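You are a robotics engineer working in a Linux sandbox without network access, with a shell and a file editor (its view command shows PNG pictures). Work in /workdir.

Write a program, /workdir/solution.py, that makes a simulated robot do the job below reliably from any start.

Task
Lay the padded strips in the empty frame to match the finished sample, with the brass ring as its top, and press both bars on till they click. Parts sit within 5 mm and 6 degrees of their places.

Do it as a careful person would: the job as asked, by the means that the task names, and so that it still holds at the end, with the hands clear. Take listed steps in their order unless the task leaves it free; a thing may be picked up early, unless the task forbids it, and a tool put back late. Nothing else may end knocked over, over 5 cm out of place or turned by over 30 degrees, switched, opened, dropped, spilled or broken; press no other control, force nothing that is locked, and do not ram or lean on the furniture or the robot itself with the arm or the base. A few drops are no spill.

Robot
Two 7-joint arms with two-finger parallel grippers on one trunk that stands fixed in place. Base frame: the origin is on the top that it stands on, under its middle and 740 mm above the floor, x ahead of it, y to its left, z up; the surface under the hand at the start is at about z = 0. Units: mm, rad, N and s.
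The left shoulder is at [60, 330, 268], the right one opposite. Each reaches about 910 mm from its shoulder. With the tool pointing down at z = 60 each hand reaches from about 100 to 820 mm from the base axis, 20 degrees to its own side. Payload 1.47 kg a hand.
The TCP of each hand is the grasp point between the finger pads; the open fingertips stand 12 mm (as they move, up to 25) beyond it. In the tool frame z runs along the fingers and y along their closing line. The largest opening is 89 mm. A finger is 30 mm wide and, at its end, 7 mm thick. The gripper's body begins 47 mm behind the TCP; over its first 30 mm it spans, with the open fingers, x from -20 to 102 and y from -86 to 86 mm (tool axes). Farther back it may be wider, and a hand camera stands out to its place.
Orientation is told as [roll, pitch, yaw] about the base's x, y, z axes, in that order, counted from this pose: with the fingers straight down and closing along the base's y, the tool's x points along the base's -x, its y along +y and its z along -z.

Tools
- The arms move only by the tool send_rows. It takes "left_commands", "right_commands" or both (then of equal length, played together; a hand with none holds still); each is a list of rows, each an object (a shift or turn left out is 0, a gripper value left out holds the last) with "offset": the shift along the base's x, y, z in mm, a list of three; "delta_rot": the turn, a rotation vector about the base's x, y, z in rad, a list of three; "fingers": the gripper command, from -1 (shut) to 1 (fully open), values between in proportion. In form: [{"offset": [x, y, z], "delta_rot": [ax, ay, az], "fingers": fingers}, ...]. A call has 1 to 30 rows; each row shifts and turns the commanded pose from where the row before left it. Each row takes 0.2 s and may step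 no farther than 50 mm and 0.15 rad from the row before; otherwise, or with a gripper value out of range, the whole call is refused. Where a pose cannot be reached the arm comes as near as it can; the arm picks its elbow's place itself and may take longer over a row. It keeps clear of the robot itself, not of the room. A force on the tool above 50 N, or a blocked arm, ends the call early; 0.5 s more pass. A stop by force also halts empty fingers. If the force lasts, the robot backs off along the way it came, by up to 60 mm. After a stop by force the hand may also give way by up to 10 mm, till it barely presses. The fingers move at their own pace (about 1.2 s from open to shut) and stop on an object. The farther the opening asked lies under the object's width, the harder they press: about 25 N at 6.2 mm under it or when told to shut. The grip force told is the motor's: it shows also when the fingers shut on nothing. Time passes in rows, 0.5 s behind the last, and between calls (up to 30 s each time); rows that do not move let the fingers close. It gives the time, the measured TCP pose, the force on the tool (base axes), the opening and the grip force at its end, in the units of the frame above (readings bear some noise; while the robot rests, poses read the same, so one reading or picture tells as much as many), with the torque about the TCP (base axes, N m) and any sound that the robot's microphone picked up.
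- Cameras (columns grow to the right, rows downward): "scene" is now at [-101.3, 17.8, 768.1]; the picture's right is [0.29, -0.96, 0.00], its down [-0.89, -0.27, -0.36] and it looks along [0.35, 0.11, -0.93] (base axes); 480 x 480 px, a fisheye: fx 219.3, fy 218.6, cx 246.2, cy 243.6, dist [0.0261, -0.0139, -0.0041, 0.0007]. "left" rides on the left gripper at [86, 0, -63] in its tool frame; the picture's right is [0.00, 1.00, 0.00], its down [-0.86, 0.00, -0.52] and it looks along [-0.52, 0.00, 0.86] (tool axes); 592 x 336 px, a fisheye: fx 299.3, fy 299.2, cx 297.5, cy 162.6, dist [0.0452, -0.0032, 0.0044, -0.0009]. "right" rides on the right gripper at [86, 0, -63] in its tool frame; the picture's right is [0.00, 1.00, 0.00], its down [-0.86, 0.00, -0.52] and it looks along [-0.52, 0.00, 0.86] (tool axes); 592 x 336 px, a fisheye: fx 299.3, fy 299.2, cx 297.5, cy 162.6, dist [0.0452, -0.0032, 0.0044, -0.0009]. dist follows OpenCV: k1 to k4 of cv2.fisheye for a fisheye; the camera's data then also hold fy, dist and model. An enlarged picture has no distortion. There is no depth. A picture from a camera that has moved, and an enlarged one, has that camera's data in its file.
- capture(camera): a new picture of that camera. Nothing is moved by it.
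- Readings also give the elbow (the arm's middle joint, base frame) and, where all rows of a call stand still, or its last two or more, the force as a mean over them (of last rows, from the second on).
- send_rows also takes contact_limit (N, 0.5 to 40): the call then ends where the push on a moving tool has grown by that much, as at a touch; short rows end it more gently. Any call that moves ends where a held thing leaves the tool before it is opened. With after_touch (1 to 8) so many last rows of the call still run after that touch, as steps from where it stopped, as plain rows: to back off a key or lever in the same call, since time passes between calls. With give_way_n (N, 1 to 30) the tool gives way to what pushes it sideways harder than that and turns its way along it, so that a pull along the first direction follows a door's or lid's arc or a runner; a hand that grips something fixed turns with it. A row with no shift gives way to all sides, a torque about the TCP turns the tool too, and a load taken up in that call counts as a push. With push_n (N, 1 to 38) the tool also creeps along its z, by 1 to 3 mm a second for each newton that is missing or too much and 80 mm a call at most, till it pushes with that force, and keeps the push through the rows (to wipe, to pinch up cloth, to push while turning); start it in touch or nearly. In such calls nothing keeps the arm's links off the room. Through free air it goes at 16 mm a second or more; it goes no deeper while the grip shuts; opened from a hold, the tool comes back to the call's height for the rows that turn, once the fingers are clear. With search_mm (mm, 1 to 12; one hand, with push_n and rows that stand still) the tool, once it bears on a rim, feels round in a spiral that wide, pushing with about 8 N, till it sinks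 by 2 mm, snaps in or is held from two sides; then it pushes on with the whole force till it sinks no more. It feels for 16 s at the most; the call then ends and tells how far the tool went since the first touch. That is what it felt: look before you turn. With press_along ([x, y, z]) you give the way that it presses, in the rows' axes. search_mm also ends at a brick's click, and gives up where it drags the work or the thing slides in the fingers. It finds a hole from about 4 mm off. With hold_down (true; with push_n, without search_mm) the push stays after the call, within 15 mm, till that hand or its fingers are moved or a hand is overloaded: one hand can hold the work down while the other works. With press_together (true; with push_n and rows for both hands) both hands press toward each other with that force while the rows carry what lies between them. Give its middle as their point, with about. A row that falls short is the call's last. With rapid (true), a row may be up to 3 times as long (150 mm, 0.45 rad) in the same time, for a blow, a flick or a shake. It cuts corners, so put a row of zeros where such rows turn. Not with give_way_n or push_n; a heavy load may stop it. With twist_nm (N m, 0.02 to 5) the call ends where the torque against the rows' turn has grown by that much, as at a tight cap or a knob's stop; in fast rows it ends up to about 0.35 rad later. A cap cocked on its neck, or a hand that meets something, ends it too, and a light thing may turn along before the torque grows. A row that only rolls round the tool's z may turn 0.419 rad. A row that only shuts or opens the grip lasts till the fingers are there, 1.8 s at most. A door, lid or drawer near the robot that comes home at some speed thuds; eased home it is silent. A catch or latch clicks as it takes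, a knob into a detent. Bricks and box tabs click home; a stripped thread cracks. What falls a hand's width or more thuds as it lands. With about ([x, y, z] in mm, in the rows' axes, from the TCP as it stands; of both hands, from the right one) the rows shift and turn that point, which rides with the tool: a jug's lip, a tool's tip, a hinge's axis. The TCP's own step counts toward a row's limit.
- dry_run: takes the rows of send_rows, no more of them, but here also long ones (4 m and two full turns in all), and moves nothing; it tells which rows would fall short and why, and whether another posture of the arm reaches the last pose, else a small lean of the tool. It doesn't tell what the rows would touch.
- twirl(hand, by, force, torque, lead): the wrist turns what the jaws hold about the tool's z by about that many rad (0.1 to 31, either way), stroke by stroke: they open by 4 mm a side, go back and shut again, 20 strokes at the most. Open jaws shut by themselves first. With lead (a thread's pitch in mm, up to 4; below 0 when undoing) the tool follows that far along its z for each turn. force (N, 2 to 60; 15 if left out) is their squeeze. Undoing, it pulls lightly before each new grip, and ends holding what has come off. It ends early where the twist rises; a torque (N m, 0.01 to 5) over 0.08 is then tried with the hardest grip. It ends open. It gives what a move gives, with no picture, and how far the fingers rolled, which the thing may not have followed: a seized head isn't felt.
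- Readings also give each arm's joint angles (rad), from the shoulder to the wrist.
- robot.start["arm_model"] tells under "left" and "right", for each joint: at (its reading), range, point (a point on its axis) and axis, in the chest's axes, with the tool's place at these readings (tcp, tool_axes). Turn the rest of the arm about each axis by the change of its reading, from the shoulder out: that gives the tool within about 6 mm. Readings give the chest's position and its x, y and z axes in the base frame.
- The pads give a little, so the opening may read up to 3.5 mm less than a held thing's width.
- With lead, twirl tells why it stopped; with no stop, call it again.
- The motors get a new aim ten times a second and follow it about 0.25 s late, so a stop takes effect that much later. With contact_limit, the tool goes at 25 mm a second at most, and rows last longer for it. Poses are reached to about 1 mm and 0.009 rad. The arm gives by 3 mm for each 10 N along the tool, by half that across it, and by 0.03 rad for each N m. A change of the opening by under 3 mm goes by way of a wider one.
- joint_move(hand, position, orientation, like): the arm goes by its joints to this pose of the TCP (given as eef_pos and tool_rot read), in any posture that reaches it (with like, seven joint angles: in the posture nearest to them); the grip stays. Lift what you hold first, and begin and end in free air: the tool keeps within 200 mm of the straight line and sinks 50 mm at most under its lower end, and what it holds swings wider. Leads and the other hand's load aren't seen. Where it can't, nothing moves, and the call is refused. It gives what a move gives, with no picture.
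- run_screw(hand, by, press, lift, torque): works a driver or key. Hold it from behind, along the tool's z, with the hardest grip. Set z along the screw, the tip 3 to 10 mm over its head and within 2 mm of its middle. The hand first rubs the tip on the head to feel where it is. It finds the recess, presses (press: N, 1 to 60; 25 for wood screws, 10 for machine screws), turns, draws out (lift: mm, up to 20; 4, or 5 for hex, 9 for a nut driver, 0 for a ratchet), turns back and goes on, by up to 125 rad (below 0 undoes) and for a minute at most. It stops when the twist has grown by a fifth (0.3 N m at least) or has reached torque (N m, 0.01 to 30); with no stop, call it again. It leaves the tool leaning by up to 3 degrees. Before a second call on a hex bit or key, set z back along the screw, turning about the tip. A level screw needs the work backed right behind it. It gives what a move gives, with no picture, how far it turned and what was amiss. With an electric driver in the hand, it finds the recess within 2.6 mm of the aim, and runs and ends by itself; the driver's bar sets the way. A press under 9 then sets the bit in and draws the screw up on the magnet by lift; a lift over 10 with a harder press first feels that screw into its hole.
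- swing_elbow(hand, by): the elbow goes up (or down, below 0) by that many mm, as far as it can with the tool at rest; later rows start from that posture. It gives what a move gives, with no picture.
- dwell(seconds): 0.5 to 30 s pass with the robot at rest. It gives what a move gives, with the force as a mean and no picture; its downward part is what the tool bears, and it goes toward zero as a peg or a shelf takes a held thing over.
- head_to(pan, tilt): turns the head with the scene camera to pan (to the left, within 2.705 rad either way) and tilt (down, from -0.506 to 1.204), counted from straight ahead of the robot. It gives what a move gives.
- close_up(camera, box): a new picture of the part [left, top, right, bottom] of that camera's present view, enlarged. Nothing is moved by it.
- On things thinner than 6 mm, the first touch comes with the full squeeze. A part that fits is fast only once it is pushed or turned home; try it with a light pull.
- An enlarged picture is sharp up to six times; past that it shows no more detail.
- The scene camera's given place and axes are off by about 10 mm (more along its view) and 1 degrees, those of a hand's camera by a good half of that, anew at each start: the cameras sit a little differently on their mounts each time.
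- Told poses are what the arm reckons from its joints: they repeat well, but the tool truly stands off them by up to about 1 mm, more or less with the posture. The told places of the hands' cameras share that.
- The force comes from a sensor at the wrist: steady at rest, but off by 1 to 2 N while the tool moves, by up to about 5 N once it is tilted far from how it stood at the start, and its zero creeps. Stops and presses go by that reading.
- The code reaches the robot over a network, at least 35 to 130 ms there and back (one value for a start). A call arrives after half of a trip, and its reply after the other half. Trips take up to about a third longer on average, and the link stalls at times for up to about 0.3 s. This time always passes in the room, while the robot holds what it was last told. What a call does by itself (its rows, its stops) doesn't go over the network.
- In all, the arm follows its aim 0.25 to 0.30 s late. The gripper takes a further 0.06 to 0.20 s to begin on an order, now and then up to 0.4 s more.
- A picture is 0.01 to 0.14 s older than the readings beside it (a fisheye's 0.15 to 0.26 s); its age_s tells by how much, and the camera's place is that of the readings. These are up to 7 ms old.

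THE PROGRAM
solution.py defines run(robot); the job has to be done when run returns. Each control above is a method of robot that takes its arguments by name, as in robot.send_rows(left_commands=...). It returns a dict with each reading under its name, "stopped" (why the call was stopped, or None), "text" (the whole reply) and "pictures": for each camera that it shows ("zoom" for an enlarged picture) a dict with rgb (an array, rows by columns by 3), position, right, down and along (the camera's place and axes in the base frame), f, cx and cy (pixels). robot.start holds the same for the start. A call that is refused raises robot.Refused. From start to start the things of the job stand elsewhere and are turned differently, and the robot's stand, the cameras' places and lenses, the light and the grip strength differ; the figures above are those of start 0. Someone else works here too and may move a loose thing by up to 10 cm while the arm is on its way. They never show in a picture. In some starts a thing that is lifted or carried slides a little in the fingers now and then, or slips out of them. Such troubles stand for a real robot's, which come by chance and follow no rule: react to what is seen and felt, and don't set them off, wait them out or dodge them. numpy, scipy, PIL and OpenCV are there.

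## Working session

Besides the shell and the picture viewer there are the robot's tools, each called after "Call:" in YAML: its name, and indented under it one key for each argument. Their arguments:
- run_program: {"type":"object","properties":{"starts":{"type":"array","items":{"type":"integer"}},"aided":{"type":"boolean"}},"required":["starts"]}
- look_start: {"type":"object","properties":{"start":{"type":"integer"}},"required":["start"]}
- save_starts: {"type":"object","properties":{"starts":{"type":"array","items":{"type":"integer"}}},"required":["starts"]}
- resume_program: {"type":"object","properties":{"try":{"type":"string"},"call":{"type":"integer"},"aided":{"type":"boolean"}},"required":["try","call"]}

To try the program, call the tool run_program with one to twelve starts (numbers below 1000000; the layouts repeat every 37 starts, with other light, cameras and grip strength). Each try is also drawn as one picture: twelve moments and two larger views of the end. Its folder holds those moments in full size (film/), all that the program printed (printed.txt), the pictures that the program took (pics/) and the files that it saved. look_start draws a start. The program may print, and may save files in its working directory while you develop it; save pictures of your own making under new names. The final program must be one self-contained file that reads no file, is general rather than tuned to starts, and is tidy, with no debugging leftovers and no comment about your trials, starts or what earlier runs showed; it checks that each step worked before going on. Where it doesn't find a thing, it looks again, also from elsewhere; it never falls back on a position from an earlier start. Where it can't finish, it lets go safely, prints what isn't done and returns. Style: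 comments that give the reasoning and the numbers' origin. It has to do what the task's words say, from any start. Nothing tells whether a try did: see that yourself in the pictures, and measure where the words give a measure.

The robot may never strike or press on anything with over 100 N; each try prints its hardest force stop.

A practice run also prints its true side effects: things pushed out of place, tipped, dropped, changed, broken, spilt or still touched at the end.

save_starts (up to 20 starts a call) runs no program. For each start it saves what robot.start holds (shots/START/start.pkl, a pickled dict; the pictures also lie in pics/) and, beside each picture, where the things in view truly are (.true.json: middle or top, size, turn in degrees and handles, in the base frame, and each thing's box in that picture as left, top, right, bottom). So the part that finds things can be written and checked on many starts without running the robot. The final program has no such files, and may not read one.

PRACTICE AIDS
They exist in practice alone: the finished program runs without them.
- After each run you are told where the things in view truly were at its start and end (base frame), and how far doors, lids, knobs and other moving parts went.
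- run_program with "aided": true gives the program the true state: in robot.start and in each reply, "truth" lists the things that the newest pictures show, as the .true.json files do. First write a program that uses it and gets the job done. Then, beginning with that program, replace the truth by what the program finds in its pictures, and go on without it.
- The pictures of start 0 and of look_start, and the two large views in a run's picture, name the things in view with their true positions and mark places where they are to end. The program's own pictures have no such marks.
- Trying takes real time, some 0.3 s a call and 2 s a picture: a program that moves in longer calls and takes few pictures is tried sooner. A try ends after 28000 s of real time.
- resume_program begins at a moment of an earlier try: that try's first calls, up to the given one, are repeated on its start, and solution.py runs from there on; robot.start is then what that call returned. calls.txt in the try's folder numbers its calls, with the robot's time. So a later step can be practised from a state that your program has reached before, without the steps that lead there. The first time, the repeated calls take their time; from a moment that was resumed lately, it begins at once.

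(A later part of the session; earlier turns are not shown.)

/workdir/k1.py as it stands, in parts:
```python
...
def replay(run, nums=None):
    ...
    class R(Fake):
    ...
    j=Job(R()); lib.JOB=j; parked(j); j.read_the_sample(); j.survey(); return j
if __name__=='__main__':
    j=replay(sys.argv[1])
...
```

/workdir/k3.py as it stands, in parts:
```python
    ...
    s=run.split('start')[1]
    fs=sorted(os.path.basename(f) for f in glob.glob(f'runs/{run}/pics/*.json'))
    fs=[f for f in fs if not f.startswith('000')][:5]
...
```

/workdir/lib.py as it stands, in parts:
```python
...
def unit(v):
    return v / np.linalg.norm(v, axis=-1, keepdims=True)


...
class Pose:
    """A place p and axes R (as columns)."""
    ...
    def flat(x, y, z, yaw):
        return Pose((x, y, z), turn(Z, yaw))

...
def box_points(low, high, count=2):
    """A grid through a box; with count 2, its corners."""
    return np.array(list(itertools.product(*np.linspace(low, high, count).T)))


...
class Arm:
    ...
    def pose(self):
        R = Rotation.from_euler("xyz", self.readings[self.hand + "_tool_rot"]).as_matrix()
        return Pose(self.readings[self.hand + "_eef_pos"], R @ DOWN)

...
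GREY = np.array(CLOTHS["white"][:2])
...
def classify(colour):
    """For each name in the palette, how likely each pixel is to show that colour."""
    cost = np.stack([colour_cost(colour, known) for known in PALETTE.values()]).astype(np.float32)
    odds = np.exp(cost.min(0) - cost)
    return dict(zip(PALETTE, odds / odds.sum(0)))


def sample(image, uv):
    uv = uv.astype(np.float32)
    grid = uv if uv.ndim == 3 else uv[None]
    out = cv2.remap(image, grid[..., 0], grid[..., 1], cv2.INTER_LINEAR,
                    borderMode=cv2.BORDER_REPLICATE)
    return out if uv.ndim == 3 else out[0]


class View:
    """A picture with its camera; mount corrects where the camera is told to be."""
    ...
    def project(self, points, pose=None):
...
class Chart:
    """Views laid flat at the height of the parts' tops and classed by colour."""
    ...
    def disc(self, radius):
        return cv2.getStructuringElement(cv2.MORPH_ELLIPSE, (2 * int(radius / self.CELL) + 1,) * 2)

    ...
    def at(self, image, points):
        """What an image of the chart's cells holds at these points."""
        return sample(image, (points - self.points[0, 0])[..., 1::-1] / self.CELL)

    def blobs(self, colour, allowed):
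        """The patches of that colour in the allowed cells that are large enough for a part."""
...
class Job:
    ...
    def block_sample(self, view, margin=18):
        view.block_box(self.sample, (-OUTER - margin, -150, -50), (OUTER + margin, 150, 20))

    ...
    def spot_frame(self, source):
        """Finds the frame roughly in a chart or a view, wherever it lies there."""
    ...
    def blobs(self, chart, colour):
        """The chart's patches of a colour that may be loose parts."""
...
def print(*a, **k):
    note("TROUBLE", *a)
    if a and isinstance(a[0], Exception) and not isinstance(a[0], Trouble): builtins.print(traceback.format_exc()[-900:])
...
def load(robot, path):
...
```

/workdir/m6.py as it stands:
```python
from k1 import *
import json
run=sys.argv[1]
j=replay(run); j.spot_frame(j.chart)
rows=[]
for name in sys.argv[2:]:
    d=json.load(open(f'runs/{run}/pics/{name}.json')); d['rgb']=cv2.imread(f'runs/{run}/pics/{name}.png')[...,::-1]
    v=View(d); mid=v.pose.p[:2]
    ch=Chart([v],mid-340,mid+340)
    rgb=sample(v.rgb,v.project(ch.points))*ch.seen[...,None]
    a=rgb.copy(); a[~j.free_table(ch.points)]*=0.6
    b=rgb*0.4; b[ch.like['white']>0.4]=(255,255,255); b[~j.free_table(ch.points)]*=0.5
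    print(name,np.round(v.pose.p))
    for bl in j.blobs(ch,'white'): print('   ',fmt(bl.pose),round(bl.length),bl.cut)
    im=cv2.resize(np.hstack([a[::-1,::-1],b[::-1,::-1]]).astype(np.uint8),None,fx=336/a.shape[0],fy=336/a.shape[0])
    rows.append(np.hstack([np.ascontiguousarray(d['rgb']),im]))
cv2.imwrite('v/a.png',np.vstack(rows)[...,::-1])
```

View /workdir/v/a.png

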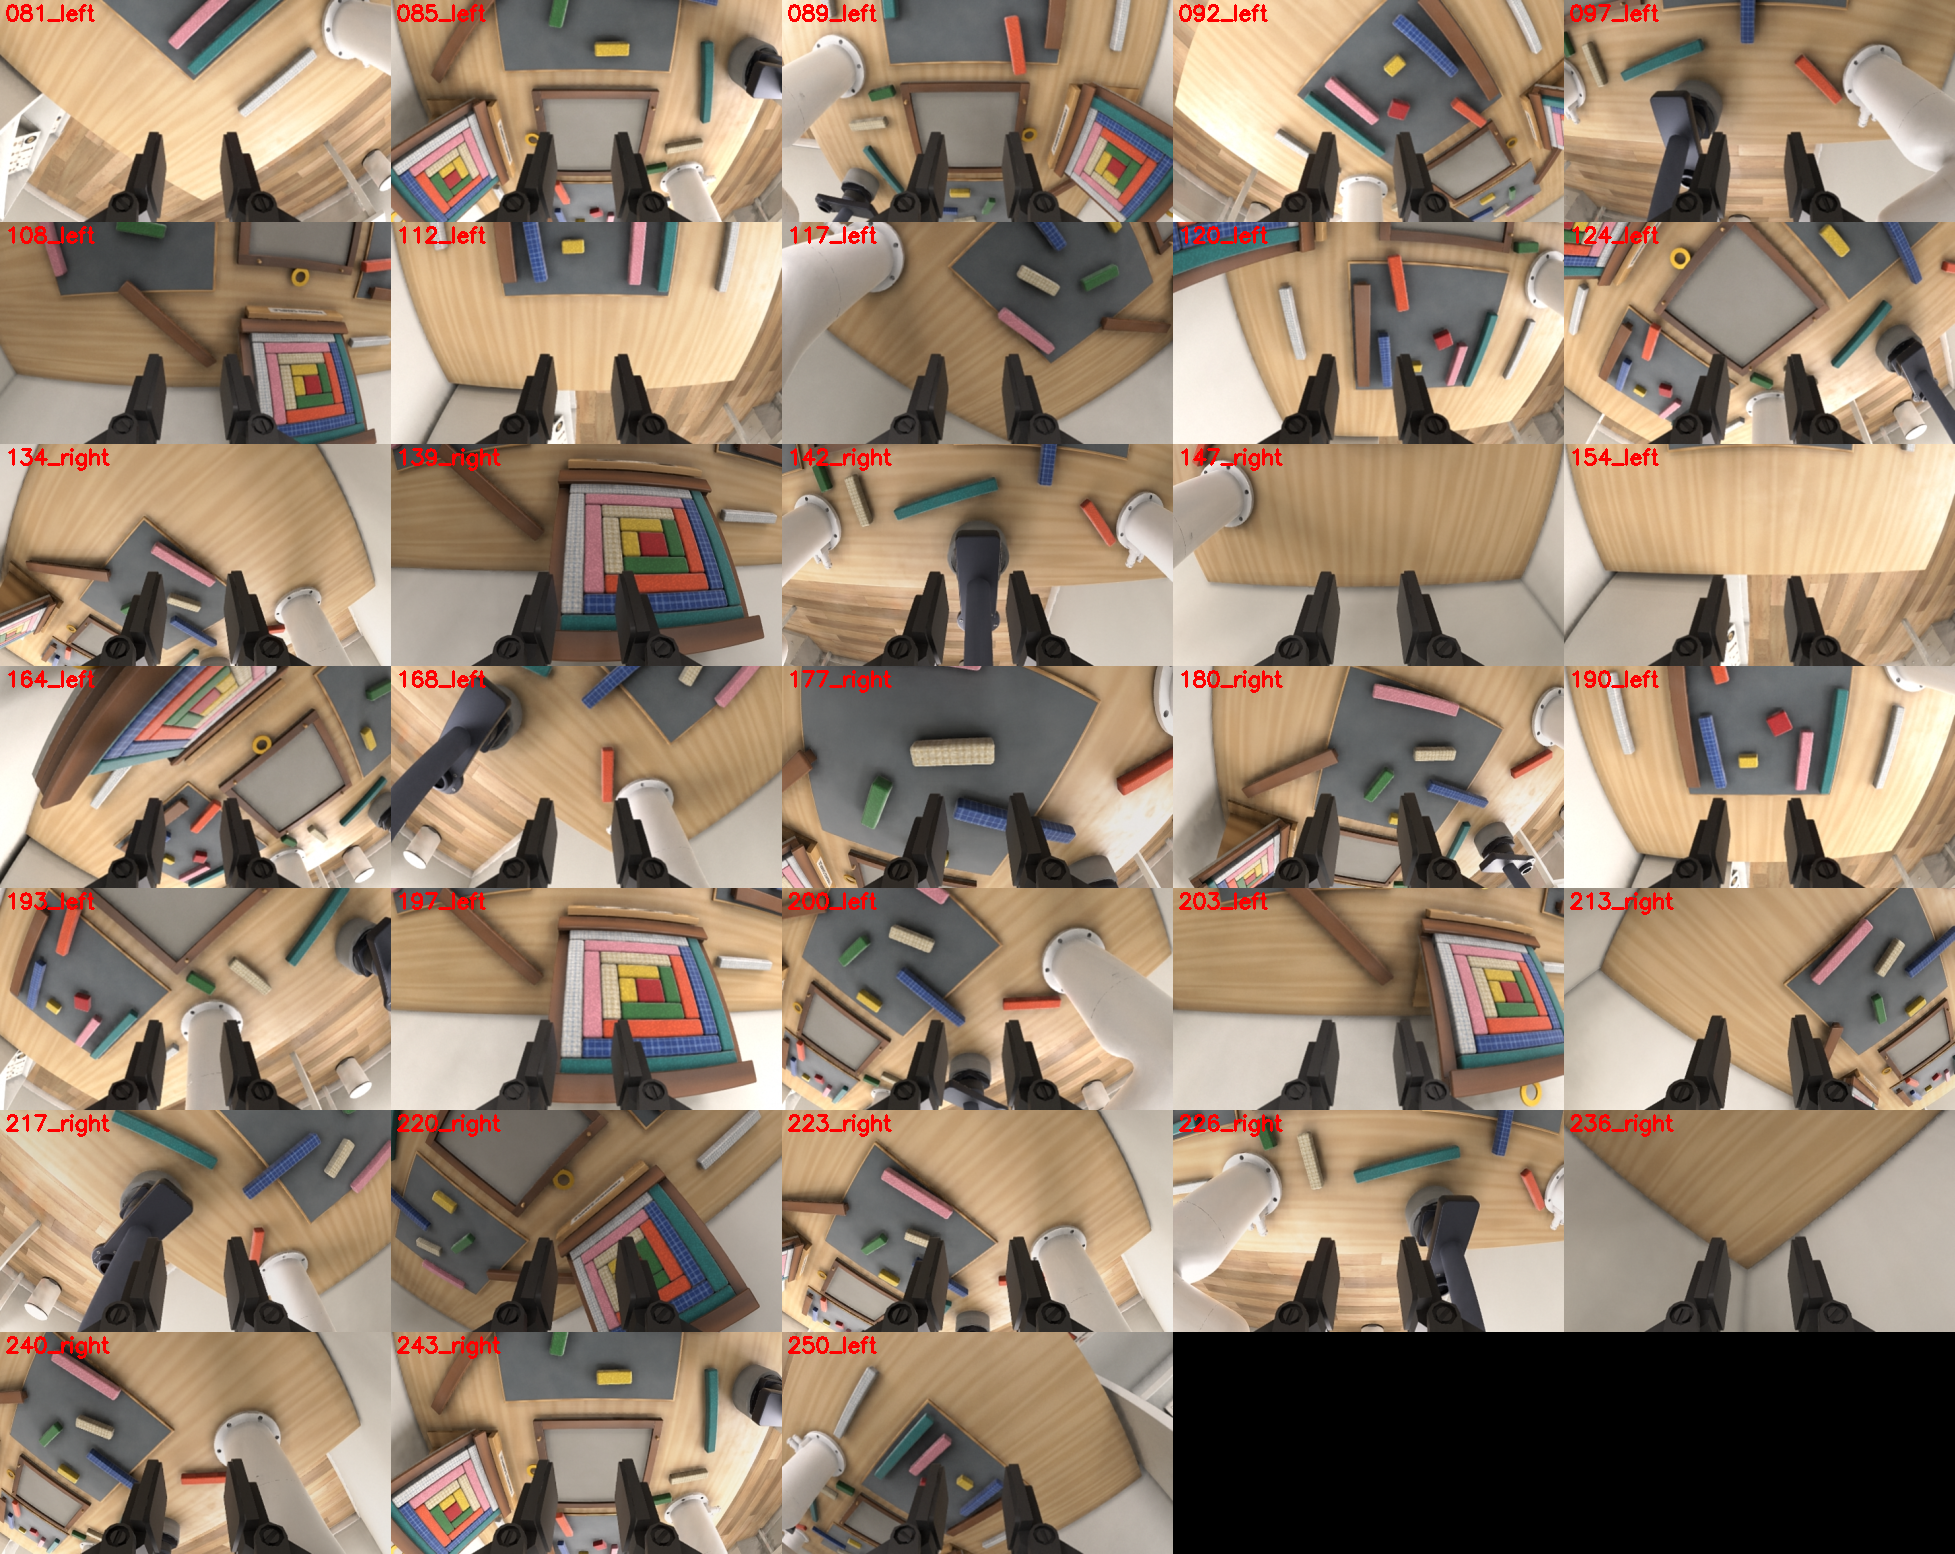

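```bash
cd /workdir && OMP_NUM_THREADS=1 python3 m6.py 048_start247 081_left 112_left 120_left 190_left; grep -n "^def classify" -B12 -A32 src/c_see.py
```

```text
081_left [271. 514. 313.]
    <80.6 494.4 16.0|0.000 0.000 1.571> 139 False
112_left [321. 489. 313.]
    <568.2 488.7 16.0|0.000 0.000 1.571> 40 False
120_left [431. 258. 313.]
    <105.4 395.3 16.0|0.000 0.000 2.498> 26 False
    <569.9 433.1 16.0|0.000 0.000 1.594> 144 False
190_left [321. 374. 313.]
    <569.3 433.8 16.0|0.000 0.000 1.597> 148 False
19-
20-    Shade and glare wash a colour out toward grey and change its brightness, but keep its hue,
21-    so the hue is held to most strictly.
22-    """
23-    strength = np.linalg.norm(known[:2] - GREY)
24-    u = (known[:2] - GREY) / strength if strength > 0.1 else unit(-GREY)
25-    a, b = colour[..., 0] - known[0], colour[..., 1] - known[1]
26-    along, across = 0.04 + 0.2 * strength, 0.025 + 0.05 * strength
27-    return (((a * u[0] + b * u[1]) / along) ** 2 + ((a * u[1] - b * u[0]) / across) ** 2
28-            + ((colour[..., 2] - known[2]) / shade) ** 2) / 2 + np.log(along * across)
29-
30-
31:def classify(colour):
32-    """For each name in the palette, how likely each pixel is to show that colour."""
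33-    cost = np.stack([colour_cost(colour, known) for known in PALETTE.values()]).astype(np.float32)
34-    odds = np.exp(cost.min(0) - cost)
35-    return dict(zip(PALETTE, odds / odds.sum(0)))
36-
37-
38-def sample(image, uv):
39-    uv = uv.astype(np.float32)
40-    grid = uv if uv.ndim == 3 else uv[None]
41-    out = cv2.remap(image, grid[..., 0], grid[..., 1], cv2.INTER_LINEAR,
42-                    borderMode=cv2.BORDER_REPLICATE)
43-    return out if uv.ndim == 3 else out[0]
44-
45-
46-class View:
47-    """A picture with its camera; mount corrects where the camera is told to be."""
48-
49-    def __init__(self, picture, mount=np.zeros(6)):
50-        self.rgb = picture["rgb"].astype(np.float32)
51-        axes = np.stack([picture[k] for k in ("right", "down", "along")], 1)
52-        self.told = Pose(picture["position"], Rotation.from_matrix(axes).as_matrix())
53-        self.pose = self.told.nudged(mount)
54-        self.f = np.array([picture["f"], picture.get("fy", picture["f"])])
55-        self.centre = np.array([picture["cx"], picture["cy"]])
56-        self.dist = picture.get("dist")
57-        self.clear = np.ones(self.rgb.shape[:2], np.float32)
58-        self.clear[[0, 1, -2, -1]] = self.clear[:, [0, 1, -2, -1]] = 0
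59-        # The added 6 keeps the grain of dark pixels from swamping their ratios.
60-        log = np.log(cv2.GaussianBlur(self.rgb, (0, 0), 0.8) + 6)
61-        colour = np.stack([log[..., 0] - log[..., 1], log[..., 2] - log[..., 1], log[..., 1]], -1)
62-        self.colour = colour - self.wood(colour[::3, ::3][~self.floor()[::3, ::3]])
63-
```

View /workdir/v/a.png

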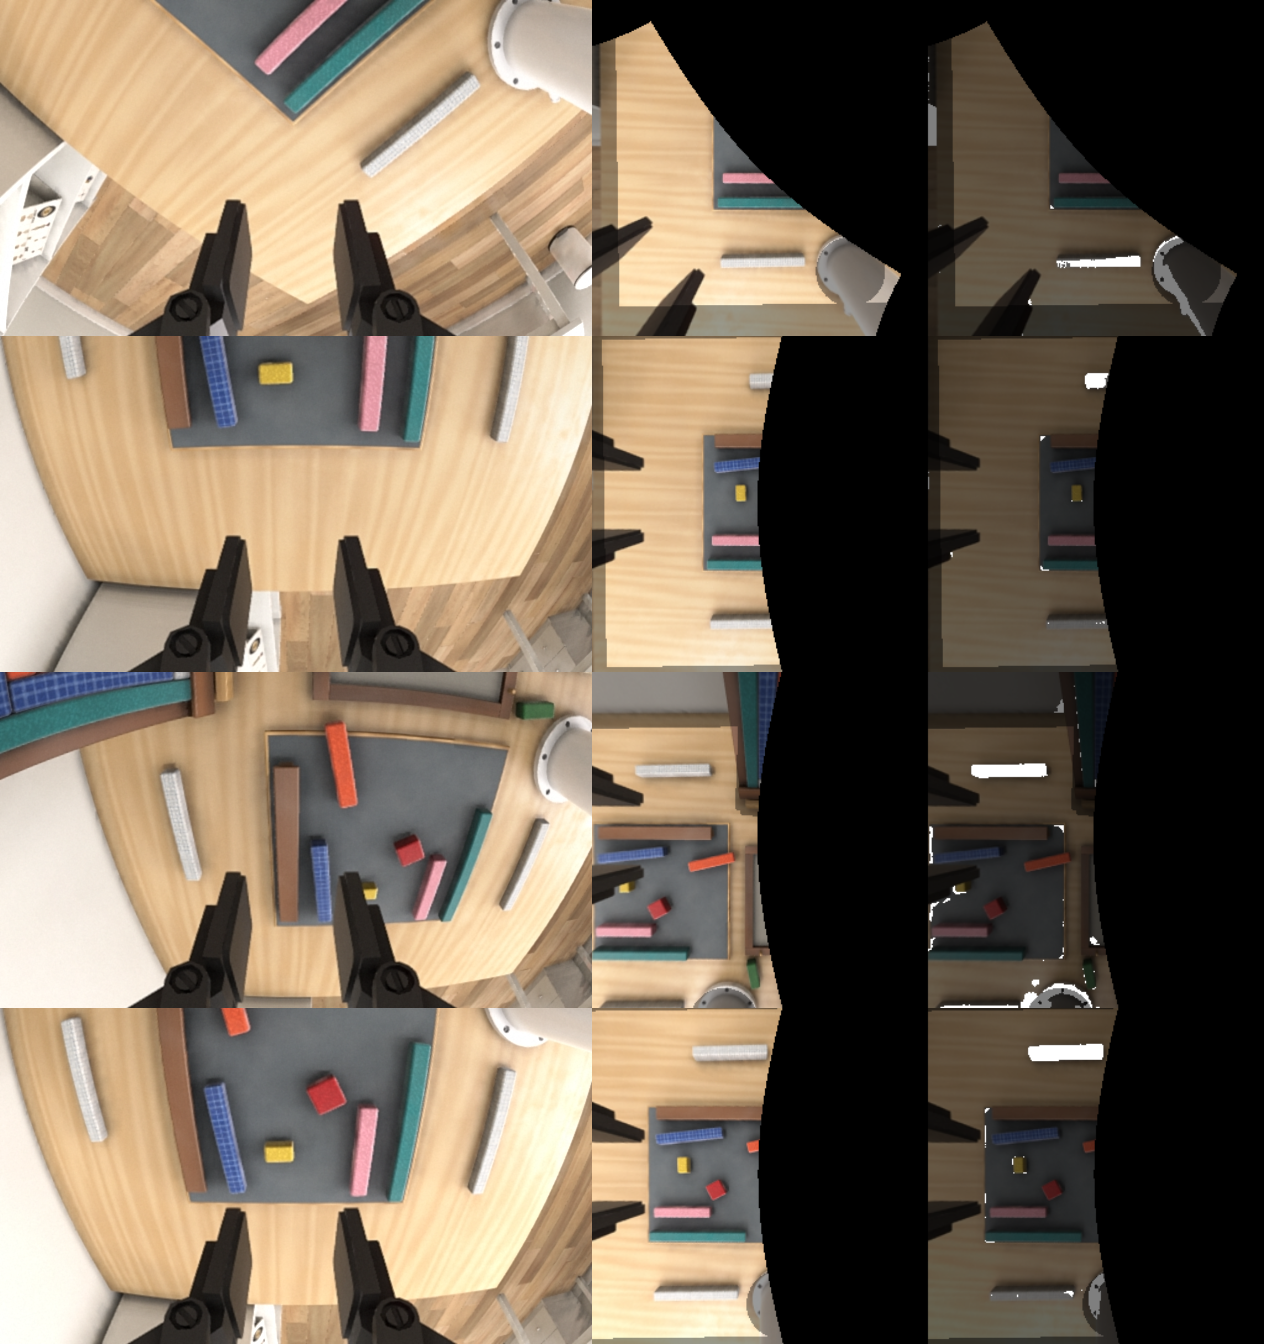

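```bash
cd /workdir && cat > m9.py <<'E'
from k1 import *
import json
run='048_start247'
def pic(name):
    d=json.load(open(f'runs/{run}/pics/{name}.json')); d['rgb']=cv2.imread(f'runs/{run}/pics/{name}.png')[...,::-1]; return d
print('GREY',GREY)
for name in ('081_left','112_left','190_left'):
    v=View(pic(name)); print(name)
    pts=np.array([(x,560.,16) for x in range(130,20,-6)]); uv=v.project(pts)
    c=sample(v.colour,uv); rgb=sample(v.rgb,uv); k=classify(c)
    for i,p in enumerate(pts):
        best=max(k,key=lambda n:k[n][i]); print('  ',p[0],rgb[i].round(),c[i].round(2),round(float(c[i,:2]@unit(GREY)),2),best,round(float(k[best][i]),2))
E
OMP_NUM_THREADS=1 python3 m9.py; ls shots/25 shots/25/pics; python3 -c "
import json;d=json.load(open('/workdir/shots/25/pics/000_scene.true.json'));print(type(d));print(str(d)[:900])"; cat fake.py | head -50
```

```text
GREY [-0.19  0.29]
081_left
   130.0 [227. 189. 147.] [ 0.    0.01 -0.01] 0.01 wood 0.95
   124.0 [226. 190. 149.] [-0.    0.02 -0.  ] 0.02 wood 0.93
   118.0 [225. 193. 152.] [-0.02  0.02  0.01] 0.03 wood 0.89
   112.0 [209. 178. 141.] [-0.01  0.03 -0.07] 0.03 wood 0.9
   106.0 [181. 151. 117.] [ 0.    0.   -0.23] 0.0 wood 0.93
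   100.0 [149. 122.  91.] [ 0.02 -0.01 -0.43] -0.02 wood 0.89
   94.0 [110.  96.  80.] [-0.04  0.08 -0.63] 0.09 brown 0.5
   88.0 [128. 118. 107.] [-0.1   0.17 -0.43] 0.19 cream 0.46
   82.0 [231. 228. 226.] [-0.16  0.24  0.16] 0.29 white 0.67
   76.0 [234. 232. 229.] [-0.16  0.24  0.18] 0.29 white 0.7
   70.0 [248. 241. 234.] [-0.14  0.22  0.21] 0.26 cream 0.64
   64.0 [236. 205. 171.] [-0.04  0.07  0.07] 0.08 wood 0.7
   58.0 [250. 222. 186.] [-0.06  0.07  0.14] 0.09 cream 0.49
   52.0 [252. 224. 186.] [-0.06  0.07  0.15] 0.09 wood 0.51
   46.0 [249. 221. 179.] [-0.05  0.05  0.14] 0.07 wood 0.6
   40.0 [255. 232. 196.] [-0.08  0.08  0.19] 0.11 cream 0.72
   34.0 [255. 237. 202.] [-0.1   0.1   0.21] 0.14 cream 0.84
   28.0 [255. 233. 197.] [-0.08  0.09  0.19] 0.12 cream 0.73
   22.0 [254. 226. 189.] [-0.06  0.08  0.17] 0.1 cream 0.52
112_left
   130.0 [224. 186. 145.] [0.   0.02 0.01] 0.01 wood 0.94
   124.0 [226. 191. 152.] [-0.01  0.03  0.04] 0.04 wood 0.89
   118.0 [225. 193. 155.] [-0.03  0.05  0.04] 0.05 wood 0.83
   112.0 [207. 175. 140.] [-0.01  0.04 -0.05] 0.04 wood 0.88
   106.0 [170. 141. 107.] [ 0.01 -0.   -0.26] -0.01 wood 0.94
   100.0 [130. 106.  80.] [ 0.02  0.01 -0.53] -0.01 wood 0.73
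   94.0 [92. 79. 67.] [-0.04  0.1  -0.76] 0.11 brown 0.78
   88.0 [117. 106.  94.] [-0.09  0.14 -0.51] 0.17 brown 0.42
   82.0 [215. 209. 204.] [-0.15  0.23  0.08] 0.27 white 0.46
   76.0 [221. 218. 216.] [-0.16  0.25  0.17] 0.3 white 0.75
   70.0 [226. 222. 218.] [-0.15  0.24  0.18] 0.28 white 0.63
   64.0 [238. 216. 187.] [-0.08  0.13  0.16] 0.15 cream 0.75
   58.0 [247. 222. 191.] [-0.07  0.11  0.18] 0.13 cream 0.69
   52.0 [246. 222. 188.] [-0.07  0.1   0.18] 0.12 cream 0.67
   46.0 [246. 222. 186.] [-0.07  0.09  0.19] 0.12 cream 0.68
   40.0 [252. 234. 204.] [-0.1   0.12  0.23] 0.16 cream 0.86
   34.0 [251. 236. 206.] [-0.11  0.13  0.24] 0.17 cream 0.89
   28.0 [250. 229. 197.] [-0.09  0.11  0.21] 0.14 cream 0.8
   22.0 [250. 228. 196.] [-0.09  0.11  0.21] 0.14 cream 0.78
190_left
   130.0 [244. 204. 157.] [-0.    0.01  0.07] 0.01 wood 0.94
   124.0 [246. 209. 165.] [-0.02  0.03  0.09] 0.04 wood 0.87
   118.0 [243. 208. 166.] [-0.03  0.04  0.09] 0.05 wood 0.82
   112.0 [226. 191. 152.] [-0.01  0.04 -0.  ] 0.04 wood 0.88
   106.0 [185. 152. 116.] [ 0.01  0.01 -0.21] 0.0 wood 0.92
   100.0 [154. 128.  99.] [-0.    0.03 -0.39] 0.03 wood 0.79
   94.0 [117. 103.  88.] [-0.05  0.12 -0.58] 0.13 brown 0.6
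   88.0 [133. 121. 107.] [-0.09  0.16 -0.4 ] 0.19 cream 0.42
   82.0 [240. 237. 232.] [-0.16  0.25  0.18] 0.29 white 0.73
   76.0 [245. 242. 239.] [-0.17  0.25  0.23] 0.3 white 0.82
   70.0 [250. 245. 236.] [-0.15  0.22  0.24] 0.27 cream 0.51
   64.0 [253. 224. 185.] [-0.07  0.09  0.17] 0.11 cream 0.61
   58.0 [255. 232. 188.] [-0.08  0.06  0.19] 0.1 cream 0.72
   52.0 [254. 229. 185.] [-0.08  0.06  0.18] 0.09 cream 0.66
   46.0 [253. 232. 187.] [-0.09  0.06  0.19] 0.1 cream 0.77
   40.0 [255. 245. 203.] [-0.13  0.08  0.24] 0.14 cream 0.91
   34.0 [255. 244. 202.] [-0.13  0.08  0.24] 0.14 cream 0.91
   28.0 [254. 236. 193.] [-0.11  0.07  0.21] 0.12 cream 0.84
   22.0 [255. 238. 194.] [-0.11  0.07  0.21] 0.12 cream 0.85
shots/25:
pics
start.pkl

shots/25/pics:
000_left.json
000_left.png
000_left.true.json
000_right.json
000_right.png
000_right.true.json
000_scene.json
000_scene.png
000_scene.true.json
<class 'dict'>
{'time_s': 0.0, 'things': [{'name': 'patchwork frame', 'centre': [316.0, 180.0, 11.0], 'size': [225.0, 256.0, 22.0], 'yaw': -90.0, 'tilt': 0, 'foot_top_z': [0.0, 22.0], 'box': [211, 212, 282, 275]}, {'name': 'long padded strip', 'centre': [195.0, 502.0, 17.0], 'size': [192.0, 20.0, 18.0], 'yaw': -90.0, 'tilt': 0, 'foot_top_z': [8.0, 26.0]}, {'name': 'short padded strip', 'centre': [337.0, 531.0, 17.0], 'size': [32.0, 20.0, 18.0], 'yaw': 2.0, 'tilt': 0, 'foot_top_z': [8.0, 26.0]}, {'name': 'short padded strip', 'centre': [243.0, 532.0, 17.0], 'size': [112.0, 20.0, 18.0], 'yaw': -90.0, 'tilt': 0, 'foot_top_z': [8.0, 26.0]}, {'name': 'short padded strip', 'centre': [382.0, 358.0, 17.0], 'size': [92.0, 20.0, 18.0], 'yaw': 103.0, 'tilt': 0, 'foot_top_z': [8.0, 26.0], 'box': [204, 208, 226, 216]}, {'name': 'long padded strip', 'centre': [72.0, 508.0, 9.0], 'size': [172.0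, 20.0, 18.0], 'yaw': -
from off import *
class Fake:
    class Refused(Exception): pass
    def __init__(s): s.start={}
def job_of(path):
    j=load(Fake(),path); lib.JOB=j; return j
def parked(j):
    for a in j.arms:
        j.readings[a.hand+'_joint angles']=PARKED.copy(); t=a.tool_at(PARKED)
        j.readings[a.hand+'_eef_pos']=t.p; j.readings[a.hand+'_tool_rot']=Rotation.from_matrix(t.R@DOWN).as_euler('xyz'); j.readings[a.hand+'_gripper_width']=34; a.aim=t
```

```bash
cd /workdir && nproc && cat > n1.py <<'E'
from k1 import *
import json,multiprocessing as mp
def variant(mode,thr):
    def classed(self, colour, seen):
        like=ORIG(self,colour,seen)   # also levels colour[...,2]
        if mode:
            k=classify(colour); pale=k['white']+k['cream']
            greyer=colour[...,:2]@unit(GREY)
            g=greyer if mode<3 else cv2.GaussianBlur(greyer.astype(np.float32),(0,0),1)
            top=cv2.morphologyEx(np.where(seen,g,1).astype(np.float32),cv2.MORPH_TOPHAT,self.disc(20))
            like['white']=np.maximum(like['white'],pale*(top>thr)*((greyer>0.2) if mode==2 else 1))
        return like
    return classed
ORIG=Chart.classed
V=[(0,0),(1,0.06),(1,0.09),(1,0.12),(2,0.06),(2,0.09),(2,0.12)]
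def score(j,ch,T):
    bl=j.blobs(ch,'white'); hit=n=0; missed=[]
    for t in T:
        P=Pose.flat(*t['centre'][:2],16,np.radians(t['yaw'])); L=t['size'][0]
        pts=P(box_points((-L/2-5,-14,0),(L/2+5,14,0)))
        lo,hi=ch.points[0,0],ch.points[-1,-1]
        if (pts[:,:2]>lo[:2]).all() and (pts[:,:2]<hi[:2]).all() and (ch.at(ch.seen.astype(np.float32),pts)>0.9).all():
            n+=1; ok=any(np.linalg.norm((b.pose.p-P.p)[:2])<35 and abs(b.length-L)<25 for b in bl); hit+=ok
    false=sum(b.length>50 and all(np.linalg.norm(b.pose.p[:2]-t['centre'][:2])>max(45,t['size'][0]/2) for t in T) for b in bl)
    return np.array([n,hit,false])
def one(run):
    try:
        j=replay(run); j.spot_frame(j.chart)
    except Exception as e: return run,None
    lay=int(run.split('start')[1])%37
    th=json.load(open(f'shots/{lay}/pics/000_scene.true.json'))['things']
    S=[t for t in th if 'padded' in t['name']]
    T=[S[i] for i in PALE]
    out=np.zeros((3,len(V),3),int)
    views=[]
    for f in sorted(glob.glob(f'runs/{run}/pics/*.json')):
        b=os.path.basename(f); n=int(b.split('_')[0])
        if 10<n<260 and ('left' in b or 'right' in b):
            d=json.load(open(f)); z=d['position'][2]
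            kindv=1 if 311<z<315 else 2 if n<100 else 0
            if kindv:
                d['rgb']=cv2.imread(f[:-4]+'png')[...,::-1]; v=View(d); j.block_sample(v); views.append((kindv,v))
    for i,m in enumerate(V):
        Chart.classed=variant(*m)
        out[0,i]=score(j,Chart(j.chart.views,(-40,-1020),(820,1020)),T)
        for k,v in views:
            mid=v.pose.p[:2]+v.pose.R[:2,2]*150
            out[k,i]+=score(j,Chart([v],mid-340,mid+340),T)
    Chart.classed=ORIG
    return run,out
PALE=[4,7,8,13]
if __name__=='__main__':
    th=json.load(open('shots/25/pics/000_scene.true.json'))['things']
    for i,t in enumerate(t for t in th if 'padded' in t['name']): print(i,t['size'][0],t['centre'])
E
OMP_NUM_THREADS=1 python3 n1.py
```

```text
2
0 192.0 [195.0, 502.0, 17.0]
1 32.0 [337.0, 531.0, 17.0]
2 112.0 [243.0, 532.0, 17.0]
3 92.0 [382.0, 358.0, 17.0]
4 172.0 [72.0, 508.0, 9.0]
5 52.0 [149.0, 275.0, 9.0]
6 132.0 [395.0, 518.0, 17.0]
7 92.0 [97.0, 205.0, 9.0]
8 152.0 [568.0, 439.0, 9.0]
9 32.0 [288.0, 465.0, 17.0]
10 172.0 [91.0, 54.0, 9.0]
11 52.0 [280.0, -7.0, 17.0]
12 152.0 [192.0, -102.0, 17.0]
13 72.0 [286.0, -165.0, 17.0]
14 132.0 [351.0, -237.0, 17.0]
```

```bash
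cd /workdir && python3 - <<'E'
s=open('n1.py').read()
s=s[:s.index("if __name__")]+'''if __name__=='__main__':
    runs=sorted(os.path.basename(r) for r in glob.glob('runs/04[2-68]_start*'))
    tot=0
    with mp.Pool(2) as p:
        for run,out in p.imap_unordered(one,runs):
            if out is None: print('skip',run); continue
            tot=tot+out
            d=out[:,:,1]-out[:,:1,1]
            if (d<0).any(): print(run,d.tolist(),flush=True)
    for k,name in enumerate(('scene','search','other')):
        print(name)
        for i,m in enumerate(V): print('  ',m,tot[k,i])
'''
s=s.replace("    T=[S[i] for i in PALE]\n","    if len(S)!=15 or [S[i]['size'][0] for i in PALE]!=[172,92,152,72]: return run,None\n    T=[S[i] for i in PALE]\n")
open('n1.py','w').write(s)
E
time OMP_NUM_THREADS=1 timeout 570 python3 n1.py
```

```text
042_start126 [[0, 0, 0, 0, 0, 0, 0], [0, 0, 0, 0, 0, 0, 0], [0, -1, -1, 0, -1, -1, 0]]
skip 042_start143
043_start200 [[0, 0, 0, 0, 0, 0, 0], [0, 0, 0, 0, 0, 0, 0], [0, -2, -2, -2, -2, -2, -2]]
skip 044_start216
skip 044_start217
skip 045_start230
046_start237 [[0, 0, 0, 0, 0, 0, 0], [0, 0, 0, 0, 0, 0, 0], [0, -4, -2, -2, -4, -2, -2]]
048_start237 [[0, 0, 0, 0, 0, 0, 0], [0, 0, 0, 0, 0, 0, 0], [0, -3, -1, -1, -3, -1, -1]]
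scene
   (0, 0) [227 216   0]
   (1, 0.06) [227 216   0]
   (1, 0.09) [227 216   0]
   (1, 0.12) [227 216   0]
   (2, 0.06) [227 216   0]
   (2, 0.09) [227 216   0]
   (2, 0.12) [227 216   0]
search
   (0, 0) [76 51 48]
   (1, 0.06) [76 53 56]
   (1, 0.09) [76 53 52]
   (1, 0.12) [76 53 51]
   (2, 0.06) [76 53 53]
   (2, 0.09) [76 53 51]
   (2, 0.12) [76 53 50]
other
   (0, 0) [661 494 491]
   (1, 0.06) [661 501 576]
   (1, 0.09) [661 500 530]
   (1, 0.12) [661 496 517]
   (2, 0.06) [661 491 566]
   (2, 0.09) [661 493 526]
   (2, 0.12) [661 493 516]
real	8m24.058s
user	16m11.412s
sys	0m21.113s
```

```bash
cd /workdir && sed 's/^from k1 import \*/from n1 import *\nChart.classed=variant(1,0.09)/' m6.py > m6b.py && OMP_NUM_THREADS=1 python3 m6b.py 048_start247 081_left 112_left 120_left 190_left 092_left
```

```text
081_left [271. 514. 313.]
    <79.0 506.9 16.0|0.000 0.000 1.595> 170 False
112_left [321. 489. 313.]
    <78.2 528.7 16.0|0.000 0.000 1.571> 114 False
    <568.2 487.5 16.0|0.000 0.000 1.571> 42 True
120_left [431. 258. 313.]
    <105.4 395.3 16.0|0.000 0.000 2.498> 26 False
    <569.9 433.1 16.0|0.000 0.000 1.594> 144 False
190_left [321. 374. 313.]
    <78.4 501.4 16.0|0.000 0.000 1.571> 165 False
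    <569.5 433.8 16.0|0.000 0.000 1.597> 149 False
092_left [381. 636. 313.]
    <71.1 558.5 16.0|0.000 0.000 1.606> 83 False
    <563.6 427.1 16.0|0.000 0.000 1.571> 105 False
```

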